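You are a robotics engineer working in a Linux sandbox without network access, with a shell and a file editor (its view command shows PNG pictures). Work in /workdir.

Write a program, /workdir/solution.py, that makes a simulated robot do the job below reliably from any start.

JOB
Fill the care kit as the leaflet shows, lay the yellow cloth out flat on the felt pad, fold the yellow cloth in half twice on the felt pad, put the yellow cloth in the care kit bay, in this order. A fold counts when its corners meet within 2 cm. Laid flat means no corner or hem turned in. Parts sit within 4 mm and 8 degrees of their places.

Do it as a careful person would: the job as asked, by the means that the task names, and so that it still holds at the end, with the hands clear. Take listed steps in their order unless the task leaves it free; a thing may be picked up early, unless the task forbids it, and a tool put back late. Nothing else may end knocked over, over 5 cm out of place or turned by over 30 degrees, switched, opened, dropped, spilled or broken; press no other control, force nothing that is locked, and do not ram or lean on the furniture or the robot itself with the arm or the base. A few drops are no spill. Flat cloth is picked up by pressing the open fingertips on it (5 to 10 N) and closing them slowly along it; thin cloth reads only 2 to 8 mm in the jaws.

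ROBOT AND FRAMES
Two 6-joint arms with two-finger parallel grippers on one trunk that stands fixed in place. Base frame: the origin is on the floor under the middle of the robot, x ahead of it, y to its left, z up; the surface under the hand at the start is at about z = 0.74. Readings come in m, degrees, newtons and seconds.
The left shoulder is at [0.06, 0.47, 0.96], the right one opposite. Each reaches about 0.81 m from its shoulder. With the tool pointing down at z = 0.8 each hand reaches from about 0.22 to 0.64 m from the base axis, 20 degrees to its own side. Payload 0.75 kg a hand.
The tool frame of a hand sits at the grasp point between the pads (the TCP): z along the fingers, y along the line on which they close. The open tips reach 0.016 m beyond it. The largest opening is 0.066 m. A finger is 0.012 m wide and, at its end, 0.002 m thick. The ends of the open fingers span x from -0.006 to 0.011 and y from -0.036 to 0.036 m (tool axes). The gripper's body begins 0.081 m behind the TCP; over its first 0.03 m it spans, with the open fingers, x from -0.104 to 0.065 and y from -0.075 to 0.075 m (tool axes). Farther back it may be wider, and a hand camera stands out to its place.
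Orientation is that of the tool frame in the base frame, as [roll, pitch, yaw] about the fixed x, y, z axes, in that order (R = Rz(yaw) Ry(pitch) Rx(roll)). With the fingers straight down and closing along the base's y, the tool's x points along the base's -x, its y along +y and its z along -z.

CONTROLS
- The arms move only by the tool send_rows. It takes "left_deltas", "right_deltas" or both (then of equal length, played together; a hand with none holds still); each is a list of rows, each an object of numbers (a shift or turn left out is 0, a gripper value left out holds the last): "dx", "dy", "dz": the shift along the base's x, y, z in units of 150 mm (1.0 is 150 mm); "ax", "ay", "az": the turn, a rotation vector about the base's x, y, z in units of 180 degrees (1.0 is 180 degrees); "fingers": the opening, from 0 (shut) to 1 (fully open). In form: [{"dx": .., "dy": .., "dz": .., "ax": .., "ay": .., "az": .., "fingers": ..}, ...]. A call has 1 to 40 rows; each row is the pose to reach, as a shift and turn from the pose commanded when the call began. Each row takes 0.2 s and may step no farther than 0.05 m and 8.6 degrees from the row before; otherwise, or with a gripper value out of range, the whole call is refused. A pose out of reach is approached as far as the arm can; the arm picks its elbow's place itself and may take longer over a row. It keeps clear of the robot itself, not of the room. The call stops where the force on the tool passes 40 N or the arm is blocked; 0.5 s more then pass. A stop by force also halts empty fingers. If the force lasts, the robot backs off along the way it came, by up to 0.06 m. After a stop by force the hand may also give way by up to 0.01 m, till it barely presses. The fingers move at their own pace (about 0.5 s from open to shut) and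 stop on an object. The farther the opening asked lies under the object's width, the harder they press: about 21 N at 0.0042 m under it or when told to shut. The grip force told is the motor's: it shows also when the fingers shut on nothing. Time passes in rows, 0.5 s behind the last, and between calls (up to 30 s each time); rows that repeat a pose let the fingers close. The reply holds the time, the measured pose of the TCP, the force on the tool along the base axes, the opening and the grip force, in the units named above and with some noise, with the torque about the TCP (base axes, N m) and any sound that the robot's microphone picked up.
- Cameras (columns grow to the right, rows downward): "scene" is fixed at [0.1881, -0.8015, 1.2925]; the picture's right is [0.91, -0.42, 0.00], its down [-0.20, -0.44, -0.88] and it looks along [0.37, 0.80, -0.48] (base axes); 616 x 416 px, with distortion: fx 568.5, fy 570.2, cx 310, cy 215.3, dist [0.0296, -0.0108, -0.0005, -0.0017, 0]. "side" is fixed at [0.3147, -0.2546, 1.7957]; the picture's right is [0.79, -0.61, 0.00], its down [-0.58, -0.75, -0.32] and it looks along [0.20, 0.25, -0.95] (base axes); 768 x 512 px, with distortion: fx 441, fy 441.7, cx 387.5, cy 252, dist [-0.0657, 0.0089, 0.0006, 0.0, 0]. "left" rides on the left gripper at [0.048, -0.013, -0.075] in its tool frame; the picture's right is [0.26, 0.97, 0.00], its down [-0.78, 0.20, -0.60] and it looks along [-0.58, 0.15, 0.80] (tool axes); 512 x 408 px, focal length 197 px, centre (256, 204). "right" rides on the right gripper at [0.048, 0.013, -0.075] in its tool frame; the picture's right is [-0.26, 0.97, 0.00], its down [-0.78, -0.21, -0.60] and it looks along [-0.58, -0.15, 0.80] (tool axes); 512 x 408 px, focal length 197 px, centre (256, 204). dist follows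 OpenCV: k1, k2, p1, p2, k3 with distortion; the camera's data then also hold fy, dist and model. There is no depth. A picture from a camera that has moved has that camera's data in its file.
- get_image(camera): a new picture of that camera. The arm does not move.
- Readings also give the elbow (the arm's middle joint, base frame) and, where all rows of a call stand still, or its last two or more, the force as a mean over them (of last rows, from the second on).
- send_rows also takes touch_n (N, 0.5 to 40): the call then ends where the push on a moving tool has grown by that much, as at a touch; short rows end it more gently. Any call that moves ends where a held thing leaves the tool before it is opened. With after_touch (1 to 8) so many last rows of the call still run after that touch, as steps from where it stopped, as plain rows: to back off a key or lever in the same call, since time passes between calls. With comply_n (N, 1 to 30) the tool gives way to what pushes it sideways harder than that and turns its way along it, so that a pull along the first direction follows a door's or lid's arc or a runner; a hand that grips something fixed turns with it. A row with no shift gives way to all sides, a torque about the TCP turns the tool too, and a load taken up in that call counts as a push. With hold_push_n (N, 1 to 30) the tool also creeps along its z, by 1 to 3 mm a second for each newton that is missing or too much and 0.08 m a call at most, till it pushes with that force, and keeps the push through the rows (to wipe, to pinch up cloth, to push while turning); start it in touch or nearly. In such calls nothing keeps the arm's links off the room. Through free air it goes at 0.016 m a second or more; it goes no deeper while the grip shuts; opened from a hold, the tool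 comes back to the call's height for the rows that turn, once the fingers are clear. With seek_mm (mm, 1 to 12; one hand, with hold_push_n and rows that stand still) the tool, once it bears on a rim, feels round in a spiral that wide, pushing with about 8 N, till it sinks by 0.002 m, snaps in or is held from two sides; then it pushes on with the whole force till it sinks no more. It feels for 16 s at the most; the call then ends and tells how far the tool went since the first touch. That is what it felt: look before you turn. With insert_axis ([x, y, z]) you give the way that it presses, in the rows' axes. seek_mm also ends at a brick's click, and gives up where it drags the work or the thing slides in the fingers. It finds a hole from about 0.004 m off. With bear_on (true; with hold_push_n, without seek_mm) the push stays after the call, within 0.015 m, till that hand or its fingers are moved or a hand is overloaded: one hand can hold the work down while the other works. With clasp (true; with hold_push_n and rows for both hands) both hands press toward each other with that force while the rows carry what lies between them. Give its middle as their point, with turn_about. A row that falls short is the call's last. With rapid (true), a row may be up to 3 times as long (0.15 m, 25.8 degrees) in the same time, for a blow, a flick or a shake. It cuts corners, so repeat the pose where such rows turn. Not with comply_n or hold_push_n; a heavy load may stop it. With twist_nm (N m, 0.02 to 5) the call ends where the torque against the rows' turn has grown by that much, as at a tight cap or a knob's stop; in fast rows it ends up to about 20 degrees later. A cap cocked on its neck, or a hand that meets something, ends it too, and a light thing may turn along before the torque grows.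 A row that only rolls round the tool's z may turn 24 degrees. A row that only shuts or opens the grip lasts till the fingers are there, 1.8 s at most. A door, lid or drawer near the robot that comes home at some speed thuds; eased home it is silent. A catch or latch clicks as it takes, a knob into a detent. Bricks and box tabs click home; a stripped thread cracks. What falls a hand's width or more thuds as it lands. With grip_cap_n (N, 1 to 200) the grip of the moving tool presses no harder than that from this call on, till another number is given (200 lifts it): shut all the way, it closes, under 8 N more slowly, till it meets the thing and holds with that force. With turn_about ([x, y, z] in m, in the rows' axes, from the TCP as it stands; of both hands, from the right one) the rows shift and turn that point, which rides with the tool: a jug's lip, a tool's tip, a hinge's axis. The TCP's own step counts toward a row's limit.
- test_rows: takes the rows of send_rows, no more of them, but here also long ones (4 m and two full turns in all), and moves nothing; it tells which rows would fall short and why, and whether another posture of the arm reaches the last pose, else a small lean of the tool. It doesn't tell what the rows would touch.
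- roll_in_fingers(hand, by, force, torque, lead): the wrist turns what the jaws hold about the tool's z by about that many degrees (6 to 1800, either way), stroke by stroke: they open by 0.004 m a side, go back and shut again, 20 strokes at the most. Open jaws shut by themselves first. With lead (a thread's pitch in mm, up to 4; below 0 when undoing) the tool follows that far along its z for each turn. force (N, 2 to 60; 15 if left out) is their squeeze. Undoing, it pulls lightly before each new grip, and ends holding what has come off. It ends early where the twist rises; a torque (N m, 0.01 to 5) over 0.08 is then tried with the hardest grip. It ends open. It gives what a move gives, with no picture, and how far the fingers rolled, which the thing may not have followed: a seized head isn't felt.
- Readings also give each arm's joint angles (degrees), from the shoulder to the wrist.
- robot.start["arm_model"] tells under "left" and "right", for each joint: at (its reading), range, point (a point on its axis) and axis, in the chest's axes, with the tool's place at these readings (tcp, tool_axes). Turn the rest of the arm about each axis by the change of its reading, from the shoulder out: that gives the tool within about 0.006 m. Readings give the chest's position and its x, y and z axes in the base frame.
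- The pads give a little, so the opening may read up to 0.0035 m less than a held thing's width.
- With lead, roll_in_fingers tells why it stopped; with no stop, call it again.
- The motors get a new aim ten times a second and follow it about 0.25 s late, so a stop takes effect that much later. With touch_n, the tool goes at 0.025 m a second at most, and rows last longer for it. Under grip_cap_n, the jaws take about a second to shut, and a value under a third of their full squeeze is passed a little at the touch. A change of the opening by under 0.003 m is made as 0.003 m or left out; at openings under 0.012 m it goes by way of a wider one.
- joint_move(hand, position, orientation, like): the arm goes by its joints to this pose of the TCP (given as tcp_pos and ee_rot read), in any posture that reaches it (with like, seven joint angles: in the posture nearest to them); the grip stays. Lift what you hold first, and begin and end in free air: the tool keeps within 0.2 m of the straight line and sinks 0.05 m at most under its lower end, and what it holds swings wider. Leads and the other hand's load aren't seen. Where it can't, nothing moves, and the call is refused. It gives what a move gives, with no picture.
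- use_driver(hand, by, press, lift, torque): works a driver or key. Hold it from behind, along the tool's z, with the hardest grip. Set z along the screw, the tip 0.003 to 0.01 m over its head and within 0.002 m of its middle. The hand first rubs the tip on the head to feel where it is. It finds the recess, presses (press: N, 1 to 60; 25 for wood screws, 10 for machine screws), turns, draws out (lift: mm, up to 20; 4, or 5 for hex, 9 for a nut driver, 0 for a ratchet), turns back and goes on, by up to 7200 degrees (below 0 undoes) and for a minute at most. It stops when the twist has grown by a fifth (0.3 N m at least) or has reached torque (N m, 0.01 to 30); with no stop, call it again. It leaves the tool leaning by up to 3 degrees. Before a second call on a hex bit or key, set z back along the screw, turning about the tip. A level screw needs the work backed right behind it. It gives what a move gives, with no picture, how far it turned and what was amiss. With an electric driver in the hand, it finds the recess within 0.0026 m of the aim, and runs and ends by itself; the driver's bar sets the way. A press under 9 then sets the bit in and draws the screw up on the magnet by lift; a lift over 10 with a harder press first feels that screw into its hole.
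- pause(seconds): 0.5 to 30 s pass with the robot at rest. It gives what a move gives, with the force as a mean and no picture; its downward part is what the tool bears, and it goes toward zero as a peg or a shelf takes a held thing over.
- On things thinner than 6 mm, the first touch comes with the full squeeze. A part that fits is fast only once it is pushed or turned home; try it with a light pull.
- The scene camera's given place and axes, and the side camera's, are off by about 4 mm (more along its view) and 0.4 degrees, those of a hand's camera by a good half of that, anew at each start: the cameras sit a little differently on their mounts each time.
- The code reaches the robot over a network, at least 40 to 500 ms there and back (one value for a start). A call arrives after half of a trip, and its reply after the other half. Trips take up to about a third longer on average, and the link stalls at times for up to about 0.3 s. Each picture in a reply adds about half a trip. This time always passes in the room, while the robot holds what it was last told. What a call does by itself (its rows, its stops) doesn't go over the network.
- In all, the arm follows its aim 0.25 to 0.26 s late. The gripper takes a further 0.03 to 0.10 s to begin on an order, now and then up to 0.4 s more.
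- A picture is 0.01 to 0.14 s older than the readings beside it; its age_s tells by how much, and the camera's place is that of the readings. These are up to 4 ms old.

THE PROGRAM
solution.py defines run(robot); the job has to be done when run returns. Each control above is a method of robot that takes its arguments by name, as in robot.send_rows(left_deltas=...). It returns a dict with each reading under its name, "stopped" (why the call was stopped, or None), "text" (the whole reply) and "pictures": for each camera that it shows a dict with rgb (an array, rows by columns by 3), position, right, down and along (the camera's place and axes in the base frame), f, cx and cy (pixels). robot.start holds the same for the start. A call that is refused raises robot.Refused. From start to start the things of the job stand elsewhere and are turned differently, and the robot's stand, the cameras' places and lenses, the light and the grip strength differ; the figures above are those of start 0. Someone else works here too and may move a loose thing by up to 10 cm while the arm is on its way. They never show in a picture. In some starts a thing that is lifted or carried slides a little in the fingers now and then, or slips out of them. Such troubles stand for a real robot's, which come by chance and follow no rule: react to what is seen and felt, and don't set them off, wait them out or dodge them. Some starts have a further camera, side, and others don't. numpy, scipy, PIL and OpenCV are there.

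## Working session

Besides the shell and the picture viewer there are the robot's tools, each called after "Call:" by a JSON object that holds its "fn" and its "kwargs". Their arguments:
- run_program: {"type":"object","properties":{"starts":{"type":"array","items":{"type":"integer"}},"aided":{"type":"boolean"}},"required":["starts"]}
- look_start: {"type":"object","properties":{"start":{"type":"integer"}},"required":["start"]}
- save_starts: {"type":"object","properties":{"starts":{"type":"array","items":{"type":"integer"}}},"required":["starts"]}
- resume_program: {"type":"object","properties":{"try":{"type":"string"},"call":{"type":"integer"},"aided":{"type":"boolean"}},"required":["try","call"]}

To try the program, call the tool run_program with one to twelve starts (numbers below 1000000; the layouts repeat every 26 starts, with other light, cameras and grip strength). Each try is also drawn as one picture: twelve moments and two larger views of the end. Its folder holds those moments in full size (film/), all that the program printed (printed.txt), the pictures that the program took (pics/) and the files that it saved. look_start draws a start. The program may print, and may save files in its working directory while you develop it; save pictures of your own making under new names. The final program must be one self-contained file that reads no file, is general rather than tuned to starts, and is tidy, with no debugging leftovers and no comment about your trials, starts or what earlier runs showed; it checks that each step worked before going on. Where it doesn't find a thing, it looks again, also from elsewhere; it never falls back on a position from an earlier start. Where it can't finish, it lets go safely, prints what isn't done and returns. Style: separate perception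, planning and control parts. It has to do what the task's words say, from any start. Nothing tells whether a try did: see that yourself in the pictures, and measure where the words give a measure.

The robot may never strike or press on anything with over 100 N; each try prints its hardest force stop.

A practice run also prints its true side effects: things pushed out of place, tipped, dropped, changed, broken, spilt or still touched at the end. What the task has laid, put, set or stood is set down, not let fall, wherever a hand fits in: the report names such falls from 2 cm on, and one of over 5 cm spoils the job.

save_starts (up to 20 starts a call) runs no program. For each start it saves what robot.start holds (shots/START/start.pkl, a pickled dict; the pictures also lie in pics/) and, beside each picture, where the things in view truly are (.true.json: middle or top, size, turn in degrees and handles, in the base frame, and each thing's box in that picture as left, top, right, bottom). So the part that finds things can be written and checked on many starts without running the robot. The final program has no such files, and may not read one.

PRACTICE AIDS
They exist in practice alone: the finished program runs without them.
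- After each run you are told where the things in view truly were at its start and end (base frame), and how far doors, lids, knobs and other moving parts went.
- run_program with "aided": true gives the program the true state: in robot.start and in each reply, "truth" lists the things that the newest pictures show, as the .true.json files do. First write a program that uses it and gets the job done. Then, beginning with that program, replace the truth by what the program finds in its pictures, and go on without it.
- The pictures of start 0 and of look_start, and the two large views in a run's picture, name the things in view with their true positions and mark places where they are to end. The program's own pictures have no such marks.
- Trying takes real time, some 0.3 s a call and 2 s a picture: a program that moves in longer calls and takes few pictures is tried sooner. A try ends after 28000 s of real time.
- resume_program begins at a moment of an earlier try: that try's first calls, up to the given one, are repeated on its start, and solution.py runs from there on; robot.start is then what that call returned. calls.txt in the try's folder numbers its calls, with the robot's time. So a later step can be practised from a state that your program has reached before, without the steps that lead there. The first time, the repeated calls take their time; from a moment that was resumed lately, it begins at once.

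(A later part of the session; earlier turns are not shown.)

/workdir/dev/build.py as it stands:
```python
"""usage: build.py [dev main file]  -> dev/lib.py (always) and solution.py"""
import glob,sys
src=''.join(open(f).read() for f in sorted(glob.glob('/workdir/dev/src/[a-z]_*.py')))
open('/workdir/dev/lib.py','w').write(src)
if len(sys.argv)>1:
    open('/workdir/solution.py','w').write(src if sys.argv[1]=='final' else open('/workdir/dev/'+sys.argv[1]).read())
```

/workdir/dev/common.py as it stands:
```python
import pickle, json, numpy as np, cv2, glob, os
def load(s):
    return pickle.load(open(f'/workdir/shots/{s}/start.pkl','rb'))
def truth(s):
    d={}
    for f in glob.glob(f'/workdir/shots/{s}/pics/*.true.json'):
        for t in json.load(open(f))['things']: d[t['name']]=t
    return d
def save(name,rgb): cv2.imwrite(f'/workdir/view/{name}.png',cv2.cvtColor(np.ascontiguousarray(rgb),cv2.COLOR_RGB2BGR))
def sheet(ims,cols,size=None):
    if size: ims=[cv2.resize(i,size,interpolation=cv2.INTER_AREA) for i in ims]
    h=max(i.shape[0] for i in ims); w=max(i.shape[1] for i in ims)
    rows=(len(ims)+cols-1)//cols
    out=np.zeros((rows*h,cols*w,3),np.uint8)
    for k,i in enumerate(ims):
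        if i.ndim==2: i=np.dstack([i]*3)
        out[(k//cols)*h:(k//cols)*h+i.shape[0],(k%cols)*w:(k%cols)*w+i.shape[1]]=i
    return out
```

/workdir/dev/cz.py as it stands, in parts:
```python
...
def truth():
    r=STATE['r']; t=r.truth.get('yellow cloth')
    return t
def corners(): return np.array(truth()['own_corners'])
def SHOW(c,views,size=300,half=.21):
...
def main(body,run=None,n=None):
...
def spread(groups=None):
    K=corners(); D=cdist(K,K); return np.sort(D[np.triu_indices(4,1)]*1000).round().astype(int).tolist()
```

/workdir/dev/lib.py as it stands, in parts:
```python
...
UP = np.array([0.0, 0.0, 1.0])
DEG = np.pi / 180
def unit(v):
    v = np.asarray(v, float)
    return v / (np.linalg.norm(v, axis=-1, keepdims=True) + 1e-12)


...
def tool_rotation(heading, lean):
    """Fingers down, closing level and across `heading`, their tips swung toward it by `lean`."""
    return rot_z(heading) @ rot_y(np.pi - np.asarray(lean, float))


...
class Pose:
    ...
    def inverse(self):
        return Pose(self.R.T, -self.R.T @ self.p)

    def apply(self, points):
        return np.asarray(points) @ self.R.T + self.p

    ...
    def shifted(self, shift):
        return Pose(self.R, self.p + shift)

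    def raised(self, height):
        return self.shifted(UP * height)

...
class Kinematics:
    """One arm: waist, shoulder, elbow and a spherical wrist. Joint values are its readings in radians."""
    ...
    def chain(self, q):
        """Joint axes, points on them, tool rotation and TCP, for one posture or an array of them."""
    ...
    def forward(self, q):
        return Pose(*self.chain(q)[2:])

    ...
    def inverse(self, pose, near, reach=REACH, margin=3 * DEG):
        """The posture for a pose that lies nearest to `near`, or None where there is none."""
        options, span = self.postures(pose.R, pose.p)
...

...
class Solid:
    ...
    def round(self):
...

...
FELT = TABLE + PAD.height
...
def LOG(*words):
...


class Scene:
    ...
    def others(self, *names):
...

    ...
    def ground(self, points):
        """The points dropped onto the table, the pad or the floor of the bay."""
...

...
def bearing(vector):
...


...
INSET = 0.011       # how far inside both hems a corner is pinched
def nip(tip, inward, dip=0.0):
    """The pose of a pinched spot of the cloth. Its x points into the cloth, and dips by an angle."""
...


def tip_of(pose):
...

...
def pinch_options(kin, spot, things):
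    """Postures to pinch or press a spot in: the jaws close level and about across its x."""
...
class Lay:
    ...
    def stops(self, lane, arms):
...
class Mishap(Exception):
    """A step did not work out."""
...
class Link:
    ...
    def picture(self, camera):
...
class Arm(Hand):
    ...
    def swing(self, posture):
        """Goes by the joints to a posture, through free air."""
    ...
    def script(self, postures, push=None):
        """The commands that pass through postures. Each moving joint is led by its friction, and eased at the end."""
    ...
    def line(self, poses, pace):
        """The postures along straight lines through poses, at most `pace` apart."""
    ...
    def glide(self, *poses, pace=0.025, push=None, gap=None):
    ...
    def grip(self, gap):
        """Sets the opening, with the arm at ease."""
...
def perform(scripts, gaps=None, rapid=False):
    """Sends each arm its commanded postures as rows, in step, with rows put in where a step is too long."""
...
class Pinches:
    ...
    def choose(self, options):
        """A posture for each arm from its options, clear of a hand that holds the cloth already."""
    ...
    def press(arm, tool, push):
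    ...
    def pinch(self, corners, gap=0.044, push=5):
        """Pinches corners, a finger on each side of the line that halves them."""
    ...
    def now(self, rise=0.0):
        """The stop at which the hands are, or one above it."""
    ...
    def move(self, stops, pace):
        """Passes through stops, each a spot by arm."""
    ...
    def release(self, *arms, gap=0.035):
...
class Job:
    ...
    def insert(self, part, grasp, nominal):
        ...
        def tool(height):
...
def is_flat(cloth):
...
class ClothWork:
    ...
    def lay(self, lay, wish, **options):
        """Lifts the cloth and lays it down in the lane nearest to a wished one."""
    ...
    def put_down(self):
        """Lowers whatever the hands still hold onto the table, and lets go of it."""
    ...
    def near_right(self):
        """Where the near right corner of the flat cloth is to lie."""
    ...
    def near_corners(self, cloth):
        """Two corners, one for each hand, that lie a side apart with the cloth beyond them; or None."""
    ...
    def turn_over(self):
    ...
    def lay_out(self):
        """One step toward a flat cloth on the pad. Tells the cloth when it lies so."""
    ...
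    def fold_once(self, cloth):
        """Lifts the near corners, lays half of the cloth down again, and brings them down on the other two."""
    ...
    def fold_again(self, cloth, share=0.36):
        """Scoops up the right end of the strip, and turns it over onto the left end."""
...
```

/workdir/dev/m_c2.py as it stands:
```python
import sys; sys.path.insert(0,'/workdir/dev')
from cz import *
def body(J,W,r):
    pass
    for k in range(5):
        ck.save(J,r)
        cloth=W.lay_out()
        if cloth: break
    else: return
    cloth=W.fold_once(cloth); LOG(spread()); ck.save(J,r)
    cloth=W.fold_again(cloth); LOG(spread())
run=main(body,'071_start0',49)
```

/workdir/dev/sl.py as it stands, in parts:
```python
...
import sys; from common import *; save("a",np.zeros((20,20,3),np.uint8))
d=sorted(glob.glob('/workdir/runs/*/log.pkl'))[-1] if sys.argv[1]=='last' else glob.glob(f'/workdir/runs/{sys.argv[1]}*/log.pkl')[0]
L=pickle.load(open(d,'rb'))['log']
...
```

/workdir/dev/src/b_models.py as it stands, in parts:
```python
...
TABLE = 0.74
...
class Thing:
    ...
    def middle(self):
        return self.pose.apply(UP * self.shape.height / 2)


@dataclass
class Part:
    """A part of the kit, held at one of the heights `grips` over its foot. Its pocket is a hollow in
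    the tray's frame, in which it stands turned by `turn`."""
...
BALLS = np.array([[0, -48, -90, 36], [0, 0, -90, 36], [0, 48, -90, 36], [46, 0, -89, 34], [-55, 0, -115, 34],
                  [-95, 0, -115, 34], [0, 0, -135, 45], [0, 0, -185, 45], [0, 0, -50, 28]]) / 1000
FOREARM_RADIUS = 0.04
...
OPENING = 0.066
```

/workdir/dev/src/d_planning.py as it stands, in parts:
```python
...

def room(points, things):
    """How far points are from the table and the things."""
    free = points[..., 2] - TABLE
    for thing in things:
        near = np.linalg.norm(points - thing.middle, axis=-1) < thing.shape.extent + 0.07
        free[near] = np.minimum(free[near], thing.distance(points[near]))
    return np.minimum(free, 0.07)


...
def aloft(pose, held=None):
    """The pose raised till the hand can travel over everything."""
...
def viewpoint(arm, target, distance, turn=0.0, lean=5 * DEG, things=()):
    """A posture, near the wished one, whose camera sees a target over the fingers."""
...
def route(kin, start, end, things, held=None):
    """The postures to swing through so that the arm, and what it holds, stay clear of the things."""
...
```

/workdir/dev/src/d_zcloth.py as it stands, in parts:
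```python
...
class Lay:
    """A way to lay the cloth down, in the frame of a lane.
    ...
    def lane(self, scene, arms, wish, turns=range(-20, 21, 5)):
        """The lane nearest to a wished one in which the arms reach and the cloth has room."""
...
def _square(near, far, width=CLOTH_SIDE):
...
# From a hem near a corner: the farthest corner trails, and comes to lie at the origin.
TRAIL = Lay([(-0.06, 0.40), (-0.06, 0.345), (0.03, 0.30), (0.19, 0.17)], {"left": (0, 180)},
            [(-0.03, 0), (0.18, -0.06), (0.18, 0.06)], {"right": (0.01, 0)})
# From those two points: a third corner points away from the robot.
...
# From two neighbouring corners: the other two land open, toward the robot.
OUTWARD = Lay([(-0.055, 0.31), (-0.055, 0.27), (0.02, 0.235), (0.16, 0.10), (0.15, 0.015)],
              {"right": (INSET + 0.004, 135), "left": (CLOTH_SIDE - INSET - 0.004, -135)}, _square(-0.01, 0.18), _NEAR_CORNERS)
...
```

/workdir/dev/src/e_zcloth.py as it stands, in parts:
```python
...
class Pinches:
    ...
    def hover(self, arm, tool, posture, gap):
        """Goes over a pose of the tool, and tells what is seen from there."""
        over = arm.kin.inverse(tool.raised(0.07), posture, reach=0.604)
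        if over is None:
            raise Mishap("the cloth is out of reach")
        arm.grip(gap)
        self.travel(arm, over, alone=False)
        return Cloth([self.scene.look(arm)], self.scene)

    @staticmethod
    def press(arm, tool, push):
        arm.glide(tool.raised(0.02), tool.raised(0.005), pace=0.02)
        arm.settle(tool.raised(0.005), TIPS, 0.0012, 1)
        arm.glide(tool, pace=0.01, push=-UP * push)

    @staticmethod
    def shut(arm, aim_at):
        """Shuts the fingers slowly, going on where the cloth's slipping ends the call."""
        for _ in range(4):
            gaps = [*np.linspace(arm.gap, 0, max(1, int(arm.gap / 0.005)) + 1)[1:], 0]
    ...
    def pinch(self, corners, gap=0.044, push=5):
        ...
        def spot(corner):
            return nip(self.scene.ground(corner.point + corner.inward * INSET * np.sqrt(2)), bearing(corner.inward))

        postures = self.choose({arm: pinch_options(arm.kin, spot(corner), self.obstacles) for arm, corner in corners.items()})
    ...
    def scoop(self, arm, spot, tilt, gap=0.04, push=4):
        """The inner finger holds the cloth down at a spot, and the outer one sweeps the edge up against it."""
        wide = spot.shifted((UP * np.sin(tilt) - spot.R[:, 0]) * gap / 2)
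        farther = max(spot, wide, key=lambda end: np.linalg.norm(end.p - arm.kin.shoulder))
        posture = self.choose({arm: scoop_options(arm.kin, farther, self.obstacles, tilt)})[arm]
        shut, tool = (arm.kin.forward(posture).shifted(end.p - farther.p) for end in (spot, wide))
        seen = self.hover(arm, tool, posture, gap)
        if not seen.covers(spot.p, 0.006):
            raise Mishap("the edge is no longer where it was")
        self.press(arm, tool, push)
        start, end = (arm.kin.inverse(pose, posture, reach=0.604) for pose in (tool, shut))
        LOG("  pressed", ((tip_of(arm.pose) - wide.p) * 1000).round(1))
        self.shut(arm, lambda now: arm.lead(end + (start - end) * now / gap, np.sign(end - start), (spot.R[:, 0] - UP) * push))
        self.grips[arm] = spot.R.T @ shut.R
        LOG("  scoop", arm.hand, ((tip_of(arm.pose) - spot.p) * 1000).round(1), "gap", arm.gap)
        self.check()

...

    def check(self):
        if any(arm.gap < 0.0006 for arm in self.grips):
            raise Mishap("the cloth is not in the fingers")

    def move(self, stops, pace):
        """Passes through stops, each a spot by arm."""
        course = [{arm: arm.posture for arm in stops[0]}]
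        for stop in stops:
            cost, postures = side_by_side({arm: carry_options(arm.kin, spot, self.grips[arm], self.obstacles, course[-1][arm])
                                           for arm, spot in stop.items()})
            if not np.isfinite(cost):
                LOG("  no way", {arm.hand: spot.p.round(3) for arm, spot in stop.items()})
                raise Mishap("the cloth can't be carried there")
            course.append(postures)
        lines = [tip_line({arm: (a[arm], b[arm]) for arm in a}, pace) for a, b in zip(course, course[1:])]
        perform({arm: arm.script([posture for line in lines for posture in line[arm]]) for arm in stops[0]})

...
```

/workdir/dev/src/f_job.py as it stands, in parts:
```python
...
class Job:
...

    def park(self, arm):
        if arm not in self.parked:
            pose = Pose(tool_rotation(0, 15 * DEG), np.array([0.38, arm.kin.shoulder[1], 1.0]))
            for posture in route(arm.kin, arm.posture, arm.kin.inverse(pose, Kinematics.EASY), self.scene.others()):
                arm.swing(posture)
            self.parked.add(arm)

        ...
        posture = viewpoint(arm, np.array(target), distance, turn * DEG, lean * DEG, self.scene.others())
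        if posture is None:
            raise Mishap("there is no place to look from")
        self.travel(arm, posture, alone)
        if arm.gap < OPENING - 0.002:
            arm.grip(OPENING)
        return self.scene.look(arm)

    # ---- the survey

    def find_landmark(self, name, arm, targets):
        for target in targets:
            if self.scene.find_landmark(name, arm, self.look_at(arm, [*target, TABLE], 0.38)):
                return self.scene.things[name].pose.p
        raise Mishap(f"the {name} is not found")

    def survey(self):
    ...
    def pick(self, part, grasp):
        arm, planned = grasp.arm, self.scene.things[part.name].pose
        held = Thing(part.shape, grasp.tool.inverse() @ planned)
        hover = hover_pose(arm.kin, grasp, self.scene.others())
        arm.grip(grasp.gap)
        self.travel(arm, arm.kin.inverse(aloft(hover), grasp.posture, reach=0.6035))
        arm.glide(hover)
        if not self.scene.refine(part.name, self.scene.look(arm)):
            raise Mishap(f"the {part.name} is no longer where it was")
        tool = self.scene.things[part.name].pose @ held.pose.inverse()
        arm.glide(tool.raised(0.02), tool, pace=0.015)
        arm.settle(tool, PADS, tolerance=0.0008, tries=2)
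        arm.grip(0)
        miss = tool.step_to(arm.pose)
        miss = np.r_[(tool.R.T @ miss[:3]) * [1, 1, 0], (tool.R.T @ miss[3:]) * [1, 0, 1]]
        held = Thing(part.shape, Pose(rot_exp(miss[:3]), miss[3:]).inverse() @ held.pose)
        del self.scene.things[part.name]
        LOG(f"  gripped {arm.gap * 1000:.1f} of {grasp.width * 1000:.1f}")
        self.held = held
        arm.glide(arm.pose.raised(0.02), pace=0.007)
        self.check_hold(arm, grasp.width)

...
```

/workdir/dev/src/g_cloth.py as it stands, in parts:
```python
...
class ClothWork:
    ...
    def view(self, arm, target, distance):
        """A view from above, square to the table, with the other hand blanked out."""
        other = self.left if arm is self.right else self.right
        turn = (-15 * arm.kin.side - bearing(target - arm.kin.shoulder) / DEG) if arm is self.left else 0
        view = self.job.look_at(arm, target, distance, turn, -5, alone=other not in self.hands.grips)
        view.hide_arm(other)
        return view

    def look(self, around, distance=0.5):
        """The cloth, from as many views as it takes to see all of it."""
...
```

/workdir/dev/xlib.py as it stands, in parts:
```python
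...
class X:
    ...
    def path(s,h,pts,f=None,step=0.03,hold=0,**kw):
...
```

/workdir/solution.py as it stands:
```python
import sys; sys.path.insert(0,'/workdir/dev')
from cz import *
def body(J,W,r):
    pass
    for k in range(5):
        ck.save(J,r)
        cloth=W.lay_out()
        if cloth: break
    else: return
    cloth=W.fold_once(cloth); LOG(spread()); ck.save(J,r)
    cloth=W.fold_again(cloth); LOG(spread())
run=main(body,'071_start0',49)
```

View /workdir/view/a.png

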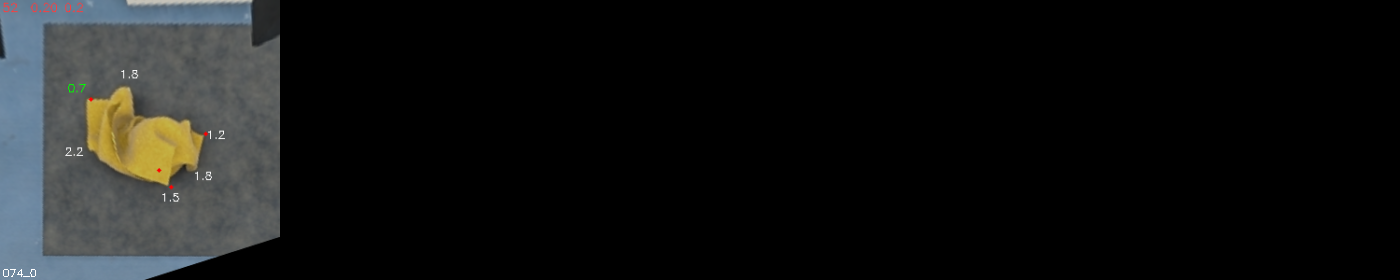

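```bash
cd /workdir; python - <<'E'
p='/workdir/dev/src/d_planning.py'; s=open(p).read()
s=s.replace('''def room(points, things):
    """How far points are from the table and the things."""
    free = points[..., 2] - TABLE
    for thing in things:
        near = np.linalg.norm(points - thing.middle, axis=-1) < thing.shape.extent + 0.07
''','''class Limb:
    """An arm where it stands, as a thing for the other one to keep clear of."""

    def __init__(self, hand):
        _, joints, _, _ = hand.kin.chain(hand.posture)
        self.balls = np.vstack([hand.pose.apply(BALLS[:, :3]), np.linspace(joints[2], joints[3], 8)])
        self.radii = np.r_[BALLS[:, 3], np.full(8, FOREARM_RADIUS)] + 0.01
        self.middle, self.extent = joints[3], 0.35

    def distance(self, points):
        return (np.linalg.norm(points[..., None, :] - self.balls, axis=-1) - self.radii).min(-1)


def room(points, things):
    """How far points are from the table and the things."""
    free = points[..., 2] - TABLE
    for thing in things:
        near = np.linalg.norm(points - thing.middle, axis=-1) < thing.extent + 0.07
''')
open(p,'w').write(s)
p='/workdir/dev/src/b_models.py'; s=open(p).read()
s=s.replace('''        return self.pose.apply(UP * self.shape.height / 2)
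''','''        return self.pose.apply(UP * self.shape.height / 2)

    @property
    def extent(self):
        return self.shape.extent
''')
open(p,'w').write(s)
p='/workdir/dev/src/f_job.py'; s=open(p).read()
a=s.index("    def park("); b=s.index("    # ---- the survey")
s=s[:a]+'''    def other(self, arm):
        return self.left if arm is self.right else self.right

    def obstacles(self, arm):
        return self.scene.others() + [Limb(self.other(arm))]

    def travel(self, arm, posture):
        self.parked.discard(arm)
        for stop in route(arm.kin, arm.posture, posture, self.obstacles(arm), self.held):
            arm.swing(stop)

    def park(self, arm):
        if arm not in self.parked:
            pose = Pose(tool_rotation(0, 15 * DEG), np.array([0.38, arm.kin.shoulder[1], 1.0]))
            self.travel(arm, arm.kin.inverse(pose, Kinematics.EASY))
            self.parked.add(arm)

    def look_at(self, arm, target, distance, turn=0, lean=5, alone=True):
        if alone:
            self.park(self.other(arm))
        posture = viewpoint(arm, np.array(target), distance, turn * DEG, lean * DEG, self.obstacles(arm))
        if posture is None:
            raise Mishap("there is no place to look from")
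        self.travel(arm, posture)
        if arm.gap < OPENING - 0.002:
            arm.grip(OPENING)
        return self.scene.look(arm)

'''+s[b:]
s=s.replace('''        arm.grip(grasp.gap)
        self.travel(arm, arm.kin.inverse(aloft(hover)''','''        self.park(self.other(arm))
        arm.grip(grasp.gap)
        self.travel(arm, arm.kin.inverse(aloft(hover)''')
open(p,'w').write(s)
p='/workdir/dev/src/e_zcloth.py'; s=open(p).read()
s=s.replace("self.travel(arm, over, alone=False)","self.travel(arm, over)")
open(p,'w').write(s)
p='/workdir/dev/src/g_cloth.py'; s=open(p).read()
s=s.replace('''        other = self.left if arm is self.right else self.right
        turn = (-15 * arm.kin.side - bearing(target - arm.kin.shoulder) / DEG) if arm is self.left else 0
        view = self.job.look_at(arm, target, distance, turn, -5, alone=other not in self.hands.grips)
''','''        other = self.job.other(arm)
        turn = -15 - bearing(target - arm.kin.shoulder) / DEG if arm is self.left else 0
        view = self.job.look_at(arm, target, distance, turn, -5, alone=other not in self.hands.grips)
''')
open(p,'w').write(s)
p='/workdir/dev/src/d_zcloth.py'; s=open(p).read()
s=s.replace("(0.03, 0.30), (0.19, 0.17)]","(0.03, 0.30), (0.26, 0.11)]").replace("[(-0.03, 0), (0.18, -0.06), (0.18, 0.06)]","[(-0.04, 0), (0.22, -0.07), (0.22, 0.07)]")
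s=s.replace("[(-0.06, 0.40), (-0.06, 0.345),","[(-0.04, 0.40), (-0.04, 0.35),")
open(p,'w').write(s)
E
python dev/build.py m_c2.py
```

```text
(no output)
```

Call:
{"fn": "resume_program", "kwargs": {"try": "071_start0", "call": 49, "aided": true}}

```text
start 0: the program ran to its end; ended at 85 s after 11 calls; force stops 0; side effects: none; picture: runs/075_start0/film.png
truly, at the start (base frame, m): care kit tray middle [0.501, -0.112, 0.753], turned -95.0 degrees; small oil bottle middle [0.746, -0.207, 0.783], turned -114.0 degrees; beeswax tin middle [0.707, -0.355, 0.752], turned -89.0 degrees; round wax dauber middle [0.672, -0.287, 0.776], turned -94.0 degrees; cork rubbing block middle [0.628, -0.389, 0.756], turned -110.0 degrees; cream filler stick middle [0.456, -0.35, 0.774], turned -77.0 degrees; orange filler stick middle [0.485, -0.291, 0.774], turned -77.0 degrees; red filler stick middle [0.496, -0.34, 0.774], turned -77.0 degrees; black filler stick middle [0.444, -0.301, 0.774], turned -77.0 degrees; yellow cloth middle [0.54, 0.24, 0.763], its own corners [[0.505, 0.229, 0.744], [0.56, 0.159, 0.744], [0.48, 0.21, 0.769], [0.612, 0.332, 0.748]], 20% lying open; felt pad top [0.555, 0.215, 0.743], turned -90.0 degrees; care kit bay top [0.448, -0.107, 0.746], turned -95.0 degrees; wax stick block middle [0.47, -0.32, 0.749], turned -77.0 degrees
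truly, at the end (base frame, m): care kit tray middle [0.501, -0.112, 0.753], turned -95.0 degrees; small oil bottle middle [0.746, -0.207, 0.783], turned -114.0 degrees; beeswax tin middle [0.707, -0.355, 0.752], turned -89.0 degrees; round wax dauber middle [0.672, -0.287, 0.776], turned -94.0 degrees; cork rubbing block middle [0.628, -0.389, 0.756], turned -110.0 degrees; cream filler stick middle [0.456, -0.35, 0.774], turned -77.0 degrees; orange filler stick middle [0.485, -0.291, 0.774], turned -77.0 degrees; red filler stick middle [0.496, -0.34, 0.774], turned -77.0 degrees; black filler stick middle [0.444, -0.301, 0.774], turned -77.0 degrees; yellow cloth middle [0.541, 0.241, 0.763], its own corners [[0.505, 0.23, 0.744], [0.56, 0.159, 0.744], [0.478, 0.217, 0.766], [0.627, 0.326, 0.745]], 21% lying open; felt pad top [0.555, 0.215, 0.743], turned -90.0 degrees; care kit bay top [0.448, -0.107, 0.746], turned -95.0 degrees; wax stick block middle [0.47, -0.32, 0.749], turned -77.0 degrees; leaflet middle [0.859, 0.066, 0.873], turned -88.0 degrees
checkpoint  call 50
ops, pace)
    ~~~~~~~~~^^^^^^^^^^^^^
  File "/workdir/dev/lib.py", line 1844, in move
    perform({arm: arm.script([posture for line in lines for posture in line[arm]]) for arm in stops[0]})
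    ~~~~~~~^^^^^^^^^^^^^^^^^^^^^^^^^^^^^^^^^^^^^^^^^^^^^^^^^^^^^^^^^^^^^^^^^^^^^^^^^^^^^^^^^^^^^^^^^^^^^
  File "/workdir/dev/lib.py", line 1714, in perform
    raise Interrupted(stopped)
lib.Interrupted: stopped in row 4 (left hand): the held thing left the tool; the commanded pose is now the measured one

checkpoint  call 60
real 40 sim 84.8 calls 60 pics 2
```

```bash
cd /workdir; cat $(ls -d runs/* | tail -1)/log.txt; python dev/ss.py last 5 280
```

```text
flat? 0.202 [0.135 0.086 0.186 0.072] [1.1, 1.9, 0.6, 2.4]
[52] t=66 unravel
  choose 0.2 [[18.0, 49.0, 73.0, -2.0, 59.0, -71.0]]
  hover None None
  pinch left [-0.9 -2.1  1.7] gap 0.0024
```

View /workdir/view/a.png

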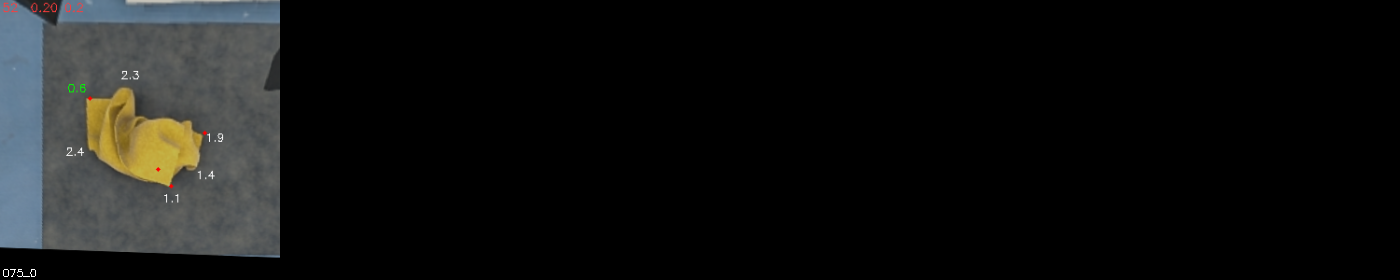

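```bash
cd /workdir; cat > dev/m_c3.py <<'E'
import sys; sys.path.insert(0,'/workdir/dev')
from cz import *
def body(J,W,r):
    L=J.left; H=W.hands; J.parked.discard(J.right); L.glide(L.pose.raised(.03)); J.link.picture('side')
    K=corners()+[-.004,.003,0]; K[:,2]=FELT; M=K.mean(0); rng=np.random.default_rng(1)
    combos=list(itertools.product((.044,.064),(5,9),(.005,.0025)))
    for rep in range(2):
      for n,(gap,push,speed) in enumerate(combos if rep==0 else combos[::-1]):
        J.link.picture('side'); K=corners()+[-.004,.003,0]; K[:,2]=FELT; M=K.mean(0)
        i=n%4; a,b=K[i],K[(i+1)%4]; p=a+(b-a)*(.3+.4*(n//4)); inw=unit(np.cross(UP,b-a)); inw*=np.sign(inw@(M-p))
        spot=nip(p+inw*(.022 if rep==0 else .03),bearing(inw))
        try:
            q=H.choose({L:pinch_options(L.kin,spot,H.obstacles)})[L]; tool=L.kin.forward(q)
            L.grip(gap); J.travel(L,L.kin.inverse(tool.raised(.06),q,reach=.604)); H.press(L,tool,push); aim=L.aim; z=tip_of(L.pose)[2]-FELT; ints=0
            for _ in range(4):
                gaps=[*np.linspace(L.gap,0,max(1,int(L.gap/speed))+1)[1:],0]
                try: perform({L:[aim]*len(gaps)},gaps); break
                except Interrupted: ints+=1
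            g0=L.gap; H.grips[L]=spot.R.T@tool.R; lost=0
            try: H.move([H.now(.04)],.02)
            except Interrupted: lost=1
            r.tag=f'{gap} {push} {speed}'; J.link.picture('left')
            print(gap,push,speed,'lean',round(np.degrees(np.arccos(-tool.R[2,2]))),'z',round(z*1000,1),'int',ints,'gap',g0,L.gap,'lost',lost,'top',truth()['top_z'])
            H.move([{L:spot.raised(.004)}],.02); H.release(L,gap=.05)
        except Mishap as e: print(e); H.grips={}
run=main(body,'037_start0',216)
E
python dev/build.py m_c3.py
```

```text
(no output)
```

Call:
{"fn": "resume_program", "kwargs": {"try": "037_start0", "call": 216, "aided": true}}

```text
start 0: the program ran to its end; ended at 676 s after 193 calls; force stops 0; side effects: none; picture: runs/076_start0/film.png
truly, at the start (base frame, m): care kit tray middle [0.501, -0.112, 0.753], turned -95.0 degrees; small oil bottle middle [0.746, -0.207, 0.783], turned -114.0 degrees; beeswax tin middle [0.707, -0.355, 0.752], turned -89.0 degrees; round wax dauber middle [0.672, -0.287, 0.776], turned -94.0 degrees; cork rubbing block middle [0.628, -0.389, 0.756], turned -110.0 degrees; cream filler stick middle [0.456, -0.35, 0.774], turned -77.0 degrees; orange filler stick middle [0.485, -0.291, 0.774], turned -77.0 degrees; red filler stick middle [0.496, -0.34, 0.774], turned -77.0 degrees; black filler stick middle [0.444, -0.301, 0.774], turned -77.0 degrees; yellow cloth middle [0.54, 0.24, 0.763], its own corners [[0.505, 0.229, 0.744], [0.56, 0.159, 0.744], [0.48, 0.21, 0.769], [0.612, 0.332, 0.748]], 20% lying open; felt pad top [0.555, 0.215, 0.743], turned -90.0 degrees; care kit bay top [0.448, -0.107, 0.746], turned -95.0 degrees; wax stick block middle [0.47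, -0.32, 0.749], turned -77.0 degrees
truly, at the end (base frame, m): care kit tray middle [0.501, -0.112, 0.753], turned -95.0 degrees; small oil bottle middle [0.746, -0.207, 0.783], turned -114.0 degrees; beeswax tin middle [0.707, -0.355, 0.752], turned -89.0 degrees; round wax dauber middle [0.672, -0.287, 0.776], turned -94.0 degrees; cork rubbing block middle [0.628, -0.389, 0.756], turned -110.0 degrees; cream filler stick middle [0.456, -0.35, 0.774], turned -77.0 degrees; orange filler stick middle [0.485, -0.291, 0.774], turned -77.0 degrees; red filler stick middle [0.496, -0.34, 0.774], turned -77.0 degrees; black filler stick middle [0.444, -0.301, 0.774], turned -77.0 degrees; yellow cloth middle [0.54, 0.239, 0.751], its own corners [[0.407, 0.159, 0.748], [0.463, 0.357, 0.745], [0.679, 0.333, 0.752], [0.587, 0.137, 0.748]], 61% lying open; felt pad top [0.555, 0.215, 0.743], turned -90.0 degrees; care kit bay top [0.448, -0.107, 0.746], turned -95.0 degrees; wax stick block middle [0.47, -0.32, 0.749], turned -77.0 degrees; leaflet middle [0.859, 0.066, 0.873], turned -88.0 degrees
0.044 5 0.005 lean 0 z 0.1 int 1 gap 0.0068 0.002 lost 0 top 0.791
0.044 5 0.0025 lean 4 z -0.6 int 1 gap 0.0022 0.0022 lost 0 top 0.794
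0.044 9 0.005 lean 8 z -0.9 int 0 gap 0.002 0.002 lost 0 top 0.791
0.044 9 0.0025 lean 16 z 0.3 int 0 gap 0.002 0.002 lost 0 top 0.794
0.064 5 0.005 lean 0 z -0.6 int 0 gap 0.0024 0.0024 lost 0 top 0.81
0.064 5 0.0025 lean 2 z -1.4 int 1 gap 0.0028 0.0028 lost 0 top 0.798
0.064 9 0.005 lean 12 z 0.4 int 1 gap 0.0024 0.0024 lost 0 top 0.806
0.064 9 0.0025 lean 8 z 0.5 int 1 gap 0.0036 0.0032 lost 0 top 0.797
0.064 9 0.0025 lean 0 z 0.2 int 0 gap 0.0022 0.002 lost 0 top 0.811
0.064 9 0.005 lean 4 z -0.7 int 0 gap 0.0022 0.0022 lost 0 top 0.808
0.064 5 0.0025 lean 2 z 3.8 int 0 gap 0.002 0.002 lost 0 top 0.795
0.064 5 0.005 lean 6 z -0.1 int 0 gap 0.002 0.002 lost 0 top 0.812
0.044 9 0.0025 lean 0 z -0.7 int 1 gap 0.0062 0.0028 lost 0 top 0.799
0.044 9 0.005 lean 2 z -1.5 int 0 gap 0.0032 0.0022 lost 0 top 0.793
0.044 5 0.0025 lean 0 z 1.4 int 0 gap 0.003 0.003 lost 0 top 0.794
0.044 5 0.005 lean 8 z 0.2 int 0 gap 0.002 0.002 lost 0 top 0.794
checkpoint  call 409
real 633 sim 675.9 calls 409 pics 33
```

```bash
cd /workdir; python - <<'E'
import sys; sys.path.insert(0,'dev')
from common import *
L=pickle.load(open(sorted(glob.glob('runs/*/log.pkl'))[-1],'rb'))['log']; ims=[]
for e in L:
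    if e['cam']=='left':
        im=cv2.resize(e['pic']['rgb'][110:250,180:340],(240,210),interpolation=cv2.INTER_CUBIC); cv2.putText(im,e['tag'],(4,14),0,.45,(255,0,0),1); ims.append(im)
save('a',sheet(ims,6))
E
```

```text
(no output)
```

View /workdir/view/a.png

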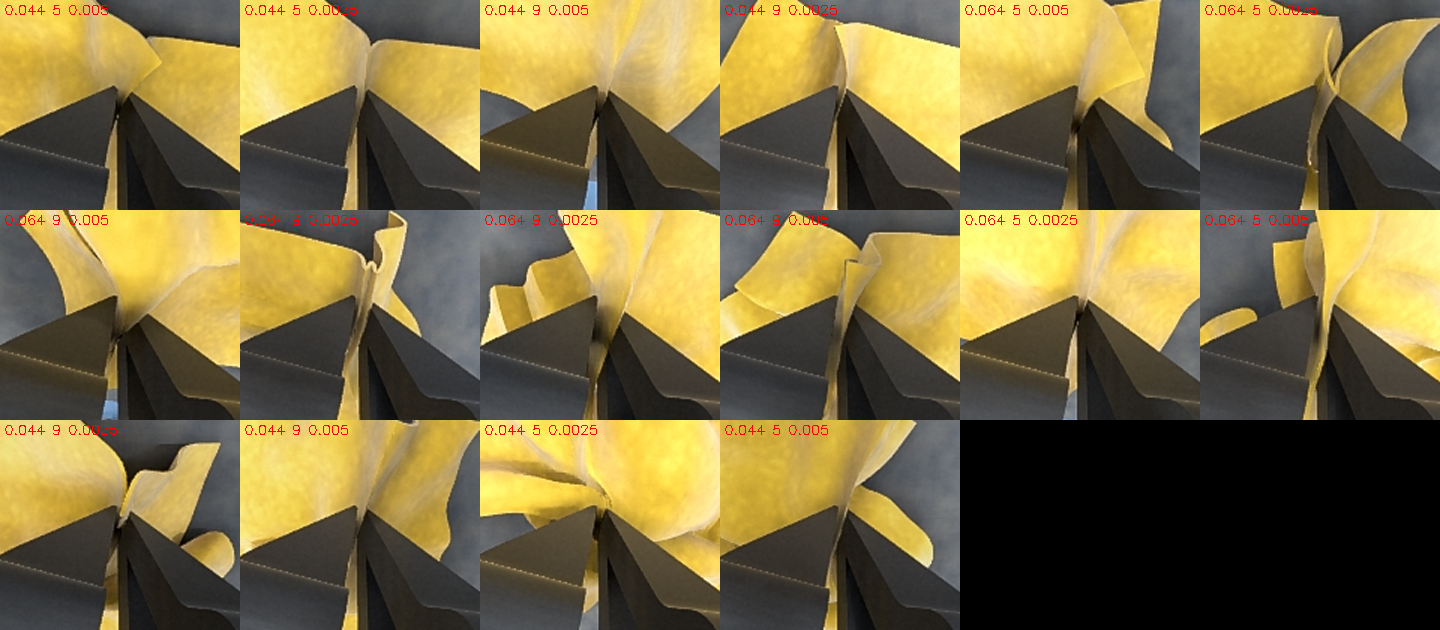

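```bash
cd /workdir; python - <<'E'
p='/workdir/dev/src/e_zcloth.py'; s=open(p).read()
s=s.replace('''            return nip(self.scene.ground(corner.point + corner.inward * INSET * np.sqrt(2)), bearing(corner.inward))
''','''            depth = INSET * np.sqrt(2) if corner.angle < 130 * DEG else 2 * INSET
            return nip(self.scene.ground(corner.point + corner.inward * depth), bearing(corner.inward))
''')
s=s.replace('''    def move(self, stops, pace):
        """Passes through stops, each a spot by arm."""
''','''    def move(self, stops, pace):
        """Passes through stops, each a spot by arm. It goes on where the cloth only stirs in the fingers."""
''')
s=s.replace('''        perform({arm: arm.script([posture for line in lines for posture in line[arm]]) for arm in stops[0]})
''','''        ways = {arm: np.array([posture for line in lines for posture in line[arm]]) for arm in stops[0]}
        for tries_left in (2, 1, 0):
            try:
                return perform({arm: arm.script(way) for arm, way in ways.items()})
            except Interrupted as stop:
                LOG("  stop", stop, [arm.gap for arm in ways])
                if not tries_left or "left the tool" not in str(stop):
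                    raise
                self.check(*[arm for arm in ways if holding[arm]])
                done = np.argmin(sum(np.abs(way - arm.posture).sum(1) for arm, way in ways.items()))
                ways = {arm: way[done:] for arm, way in ways.items()}
''').replace('''        course = [{arm: arm.posture for arm in stops[0]}]
''','''        course, holding = [{arm: arm.posture for arm in stops[0]}], {arm: 0.0006 < arm.gap < 0.015 for arm in stops[0]}
''').replace('''    def check(self):
        if any(arm.gap < 0.0006 for arm in self.grips):''','''    @staticmethod
    def check(*arms):
        if any(arm.gap < 0.0006 for arm in arms):''').replace("self.check()","self.check(*self.grips)")
open(p,'w').write(s)
E
cat > dev/m_c2.py <<'E'
import sys; sys.path.insert(0,'/workdir/dev')
from cz import *
def body(J,W,r):
    for k in range(6):
        ck.save(J,r)
        try: cloth=W.lay_out()
        except Mishap as e: LOG('MISHAP',e); W.put_down(); continue
        if cloth: break
    else: return
    cloth=W.fold_once(cloth); LOG(spread()); ck.save(J,r)
    cloth=W.fold_again(cloth); LOG(spread())
run=main(body,'071_start0',49)
E
python dev/build.py m_c2.py
```

```text
(no output)
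```

Call:
{"fn": "resume_program", "kwargs": {"try": "071_start0", "call": 49, "aided": true}}

```text
start 0: the program ran to its end; ended at 428 s after 160 calls; force stops 0; side effects: none; picture: runs/077_start0/film.png
truly, at the start (base frame, m): care kit tray middle [0.501, -0.112, 0.753], turned -95.0 degrees; small oil bottle middle [0.746, -0.207, 0.783], turned -114.0 degrees; beeswax tin middle [0.707, -0.355, 0.752], turned -89.0 degrees; round wax dauber middle [0.672, -0.287, 0.776], turned -94.0 degrees; cork rubbing block middle [0.628, -0.389, 0.756], turned -110.0 degrees; cream filler stick middle [0.456, -0.35, 0.774], turned -77.0 degrees; orange filler stick middle [0.485, -0.291, 0.774], turned -77.0 degrees; red filler stick middle [0.496, -0.34, 0.774], turned -77.0 degrees; black filler stick middle [0.444, -0.301, 0.774], turned -77.0 degrees; yellow cloth middle [0.54, 0.24, 0.763], its own corners [[0.505, 0.229, 0.744], [0.56, 0.159, 0.744], [0.48, 0.21, 0.769], [0.612, 0.332, 0.748]], 20% lying open; felt pad top [0.555, 0.215, 0.743], turned -90.0 degrees; care kit bay top [0.448, -0.107, 0.746], turned -95.0 degrees; wax stick block middle [0.47, -0.32, 0.749], turned -77.0 degrees
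truly, at the end (base frame, m): care kit tray middle [0.501, -0.112, 0.753], turned -95.0 degrees; small oil bottle middle [0.746, -0.207, 0.783], turned -114.0 degrees; beeswax tin middle [0.707, -0.355, 0.752], turned -89.0 degrees; round wax dauber middle [0.672, -0.287, 0.776], turned -94.0 degrees; cork rubbing block middle [0.628, -0.389, 0.756], turned -110.0 degrees; cream filler stick middle [0.456, -0.35, 0.774], turned -77.0 degrees; orange filler stick middle [0.485, -0.291, 0.774], turned -77.0 degrees; red filler stick middle [0.496, -0.34, 0.774], turned -77.0 degrees; black filler stick middle [0.444, -0.301, 0.774], turned -77.0 degrees; yellow cloth middle [0.476, 0.155, 0.747], its own corners [[0.614, 0.291, 0.744], [0.59, 0.014, 0.742], [0.345, 0.024, 0.741], [0.403, 0.269, 0.745]], 85% lying open; felt pad top [0.555, 0.215, 0.743], turned -90.0 degrees; care kit bay top [0.448, -0.107, 0.746], turned -95.0 degrees; wax stick block middle [0.47, -0.32, 0.749], turned -77.0 degrees
checkpoint  call 50
checkpoint  call 93
checkpoint  call 119
checkpoint  call 144
checkpoint  call 161
checkpoint  call 185
checkpoint  call 209
real 681 sim 427.6 calls 209 pics 21
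```

```bash
cd /workdir; cat $(ls -d runs/* | tail -1)/log.txt; python dev/ss.py last 5 280
```

```text
flat? 0.201 [0.136 0.085 0.137 0.105] [1.1, 1.9, 2.3, 2.4]
[52] t=66 unravel
  choose 0.2 [[18.0, 49.0, 72.0, -2.0, 60.0, -70.0]]
  hover None None
  pinch left [ 3.6 -2.3  2.8] gap 0.008
lane [0.32  0.08  0.743] 80 0.0
   reg right pad r0 sup 0.70 n 88 chi 2.0
  choose 1.1 [[62.0, 64.0, 46.0, 10.0, 45.0, -22.0]]
  hover [-1.8 -0.3  0. ] 0.6
  pinch right [ 2.4 -0.7  2. ] gap 0.0024
lane [0.309 0.07  0.743] 0 0.0
   reg left pad r0 sup 0.78 n 125 chi 0.6
  choose 1.5 [[29.0, 34.0, 102.0, -0.0, 44.0, 40.0]]
  hover [ 0.6 -0.   0. ] 0.7
  pinch left [-0.3 -3.9 -0.8] gap 0.0016
[87] t=154 turn_over
lane [0.319 0.07  0.743] 0 0.0
   reg left pad r0 sup 0.76 n 91 chi 0.3
flat? 0.657 [0.276 0.166 0.263 0.188] [0.4, 2.6, 0.6, 0.4]
  choose 0.2 [[64.0, 62.0, 46.0, -3.0, 62.0, 14.0], [29.0, 20.0, 133.0, 0.0, 28.0, -12.0]]
   reg right pad r0 sup 0.67 n 60 chi 1.3
  hover [-0.7 -0.5  0. ] 0.2
  pinch right [-2.7  1.5 -0.1] gap 0.0022
   reg left pad r0 sup 0.76 n 67 chi 3.4
  hover [-3.2 -9.5  0. ] 0.4
  pinch left [-6.9 -6.8 -0.5] gap 0.0016
lane [0.349 0.029 0.743] -5 0.9
   reg left pad r0 sup 0.68 n 110 chi 0.2
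flat? 0.937 [0.247 0.256 0.281 0.271] [1.5, 0.5, 0.8, 2.7]
  choose 0.1 [[62.0, 62.0, 47.0, -2.0, 66.0, 22.0], [31.0, 31.0, 109.0, 0.0, 40.0, -7.0]]
  hover [2.5 2.2 0. ] 0.9
  pinch right [-3.8  1.9 -0.5] gap 0.0062
   reg left pad r0 sup 0.79 n 106 chi 2.5
  hover [ 0.2 -3.1  0. ] 2.9
  pinch left [-0.7 -3.9  1.3] gap 0.0108
[138] t=260 turn_over
lane [0.319 0.069 0.743] 0 0.0
   reg left pad r0 sup 0.73 n 86 chi 0.4
flat? 0.64 [0.274 0.157 0.28  0.147] [1.0, 0.9, 1.8, 0.4]
  choose 0.3 [[62.0, 62.0, 46.0, -3.0, 58.0, 12.0], [27.0, 22.0, 129.0, 0.0, 30.0, -18.0]]
   reg right pad r0 sup 0.74 n 68 chi 2.2
  hover [2.4 0.6 0. ] 0.9
  pinch right [ 9.2 -5.9  3.1] gap 0.0074
  hover None None
MISHAP the corner is no longer where it was
[157] t=304 put_down
   reg left pad r0 sup 0.76 n 91 chi 0.4
flat? 0.602 [0.258 0.134 0.281 0.147] [3.0, 0.7, 1.9, 0.3]
  choose 0.5 [[59.0, 63.0, 46.0, 4.0, 54.0, -13.0], [31.0, 22.0, 129.0, 0.0, 30.0, -8.0]]
  hover [6.4 1.3 0. ] 3.1
  pinch right [3.1 0.1 2.2] gap 0.0032
   reg left pad r0 sup 0.79 n 78 chi 2.0
  hover [-0.2 -5.4  0. ] 0.4
  pinch left [-0.8 -1.6  1.1] gap 0.0022
[179] t=354 turn_over
lane [0.319 0.069 0.743] 0 0.0
   reg left pad r0 sup 0.75 n 89 chi 0.5
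flat? 0.556 [0.25  0.15  0.262 0.147] [0.5, 3.1, 1.0, 1.3]
  choose 0.4 [[64.0, 63.0, 46.0, -9.0, 58.0, 32.0], [27.0, 25.0, 121.0, 0.0, 34.0, -18.0]]
   reg right pad r0 sup 0.75 n 57 chi 0.6
  hover [-1.4 -2.2  0. ] 0.5
  pinch right [-0.8 -1.2  1.3] gap 0.0024
  hover None None
  pinch left [3.3 3.9 2.4] gap 0.006
lane [0.349 0.029 0.743] -5 0.9
```

View /workdir/view/a.png

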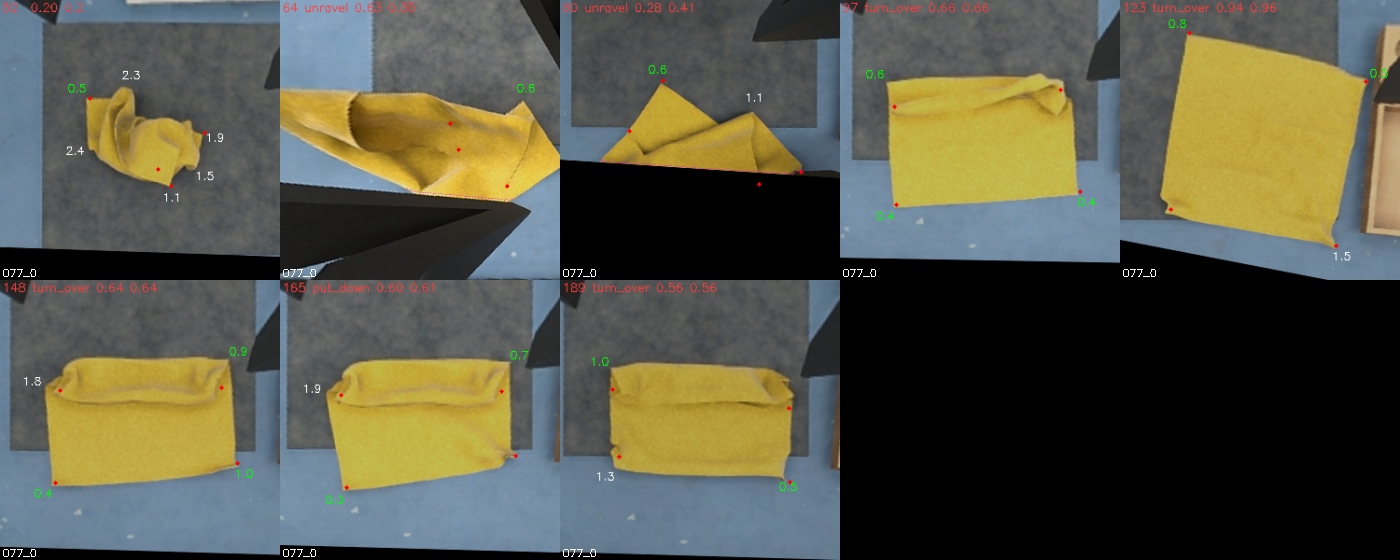

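```bash
cd /workdir; cat > dev/m_c3.py <<'E'
import sys; sys.path.insert(0,'/workdir/dev')
from cz import *
def flat(i): return Lay([(0.325+i, 0.31), (0.325+i, 0.28-i), (0.25+i, 0.24-i), (0.05+i, 0.035), (i, 0.007)], {"right": (i+.001, 45), "left": (.28-i-.001, -45)}, lib._square(0, 0.31))
def body(J,W,r):
    H=W.hands; L,R=J.arms
    def spread_release(gap):
        for a in (L,R):
            now=H.now()[a]; t=a.pose.shifted(J.scene.ground(now.p)-now.p)
            a.glide(t,pace=.01,push=-UP*4); aim=a.aim; gs=list(np.linspace(0,gap,int(gap/.005)+1)[1:])
            perform({a:[aim]*len(gs)},gs)
        H.release(L,R,gap=gap)
    for k,(i,gap) in enumerate(((.02,.036),(.011,.044),(.016,.028))):
        cloth=W.look(W.around); pair=W.near_corners(cloth)
        lib.INSET=i; H.pinch(pair,gap=gap); lane=W.lay(flat(i),W.near_right()); spread_release(gap+.012)
        r.tag=f'{i} {gap}'; cloth=W.look(lane.apply([.14,.14,0])); is_flat(cloth); ck.save(J,r)
        v=W.view(L,lane.apply([.0,.14,0]),.25); SHOW(cloth,[v])
        if k<2: lib.INSET=.011; H.pinch(W.near_corners(cloth)); W.around=W.turn_over()
run=main(body,'077_start0',93)
E
sed -i 's/^OUTWARD = Lay(\[(-0.055, 0.31), (-0.055, 0.27), (0.02, 0.235), (0.16, 0.10), (0.15, 0.015)\]/OUTWARD = Lay([(-0.075, 0.31), (-0.075, 0.27), (-0.01, 0.235), (0.14, 0.10), (0.14, 0.015)]/' dev/src/d_zcloth.py; python dev/build.py m_c3.py
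```

```text
(no output)
```

Call:
{"fn": "resume_program", "kwargs": {"try": "077_start0", "call": 93, "aided": true}}

```text
start 0: the program ran to its end; ended at 245 s after 37 calls; force stops 0; side effects: none; picture: runs/078_start0/film.png
truly, at the start (base frame, m): care kit tray middle [0.501, -0.112, 0.753], turned -95.0 degrees; small oil bottle middle [0.746, -0.207, 0.783], turned -114.0 degrees; beeswax tin middle [0.707, -0.355, 0.752], turned -89.0 degrees; round wax dauber middle [0.672, -0.287, 0.776], turned -94.0 degrees; cork rubbing block middle [0.628, -0.389, 0.756], turned -110.0 degrees; cream filler stick middle [0.456, -0.35, 0.774], turned -77.0 degrees; orange filler stick middle [0.485, -0.291, 0.774], turned -77.0 degrees; red filler stick middle [0.496, -0.34, 0.774], turned -77.0 degrees; black filler stick middle [0.444, -0.301, 0.774], turned -77.0 degrees; yellow cloth middle [0.54, 0.24, 0.763], its own corners [[0.505, 0.229, 0.744], [0.56, 0.159, 0.744], [0.48, 0.21, 0.769], [0.612, 0.332, 0.748]], 20% lying open; felt pad top [0.555, 0.215, 0.743], turned -90.0 degrees; care kit bay top [0.448, -0.107, 0.746], turned -95.0 degrees; wax stick block middle [0.47, -0.32, 0.749], turned -77.0 degrees
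truly, at the end (base frame, m): care kit tray middle [0.501, -0.112, 0.753], turned -95.0 degrees; small oil bottle middle [0.746, -0.207, 0.783], turned -114.0 degrees; beeswax tin middle [0.707, -0.355, 0.752], turned -89.0 degrees; round wax dauber middle [0.672, -0.287, 0.776], turned -94.0 degrees; cork rubbing block middle [0.628, -0.389, 0.756], turned -110.0 degrees; cream filler stick middle [0.456, -0.35, 0.774], turned -77.0 degrees; orange filler stick middle [0.485, -0.291, 0.774], turned -77.0 degrees; red filler stick middle [0.496, -0.34, 0.774], turned -77.0 degrees; black filler stick middle [0.444, -0.301, 0.774], turned -77.0 degrees; yellow cloth middle [0.474, 0.157, 0.746], its own corners [[0.616, 0.288, 0.744], [0.594, 0.012, 0.741], [0.332, 0.03, 0.746], [0.39, 0.286, 0.744]], 92% lying open; felt pad top [0.555, 0.215, 0.743], turned -90.0 degrees; care kit bay top [0.448, -0.107, 0.746], turned -95.0 degrees; wax stick block middle [0.47, -0.32, 0.749], turned -77.0 degrees
checkpoint  call 125
                           ~~~~~~~^^^^^^^^^^^^^^^^^^^^^^^
  File "/workdir/dev/lib.py", line 1783, in pinch
    seen = self.hover(arm, tool, postures[arm], gap)
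  File "/workdir/dev/lib.py", line 1755, in hover
    self.travel(arm, over)
    ~~~~~~~~~~~^^^^^^^^^^^
  File "/workdir/dev/lib.py", line 1894, in travel
    arm.swing(stop)
    ~~~~~~~~~^^^^^^
  File "/workdir/dev/lib.py", line 1644, in swing
    raise Interrupted(stopped)
lib.Interrupted: refused: it found no way there; nothing moved

checkpoint  call 130
real 128 sim 244.8 calls 130 pics 5
```

```bash
cd /workdir; grep -v "reg \|choose" $(ls -d runs/* | tail -1)/log.txt; python dev/ss.py last 3 400
```

```text
  hover [-0.9 -0.5  0. ] 0.1
  pinch right [1.4 1.2 2. ] gap 0.0022
  hover [ -3.9 -12.4   0. ] 0.3
  pinch left [ 3.  -3.5  1.2] gap 0.002
lane [0.329 0.029 0.743] -5 1.5
flat? 0.902 [0.25  0.262 0.275 0.239] [0.3, 0.7, 0.8, inf]
```

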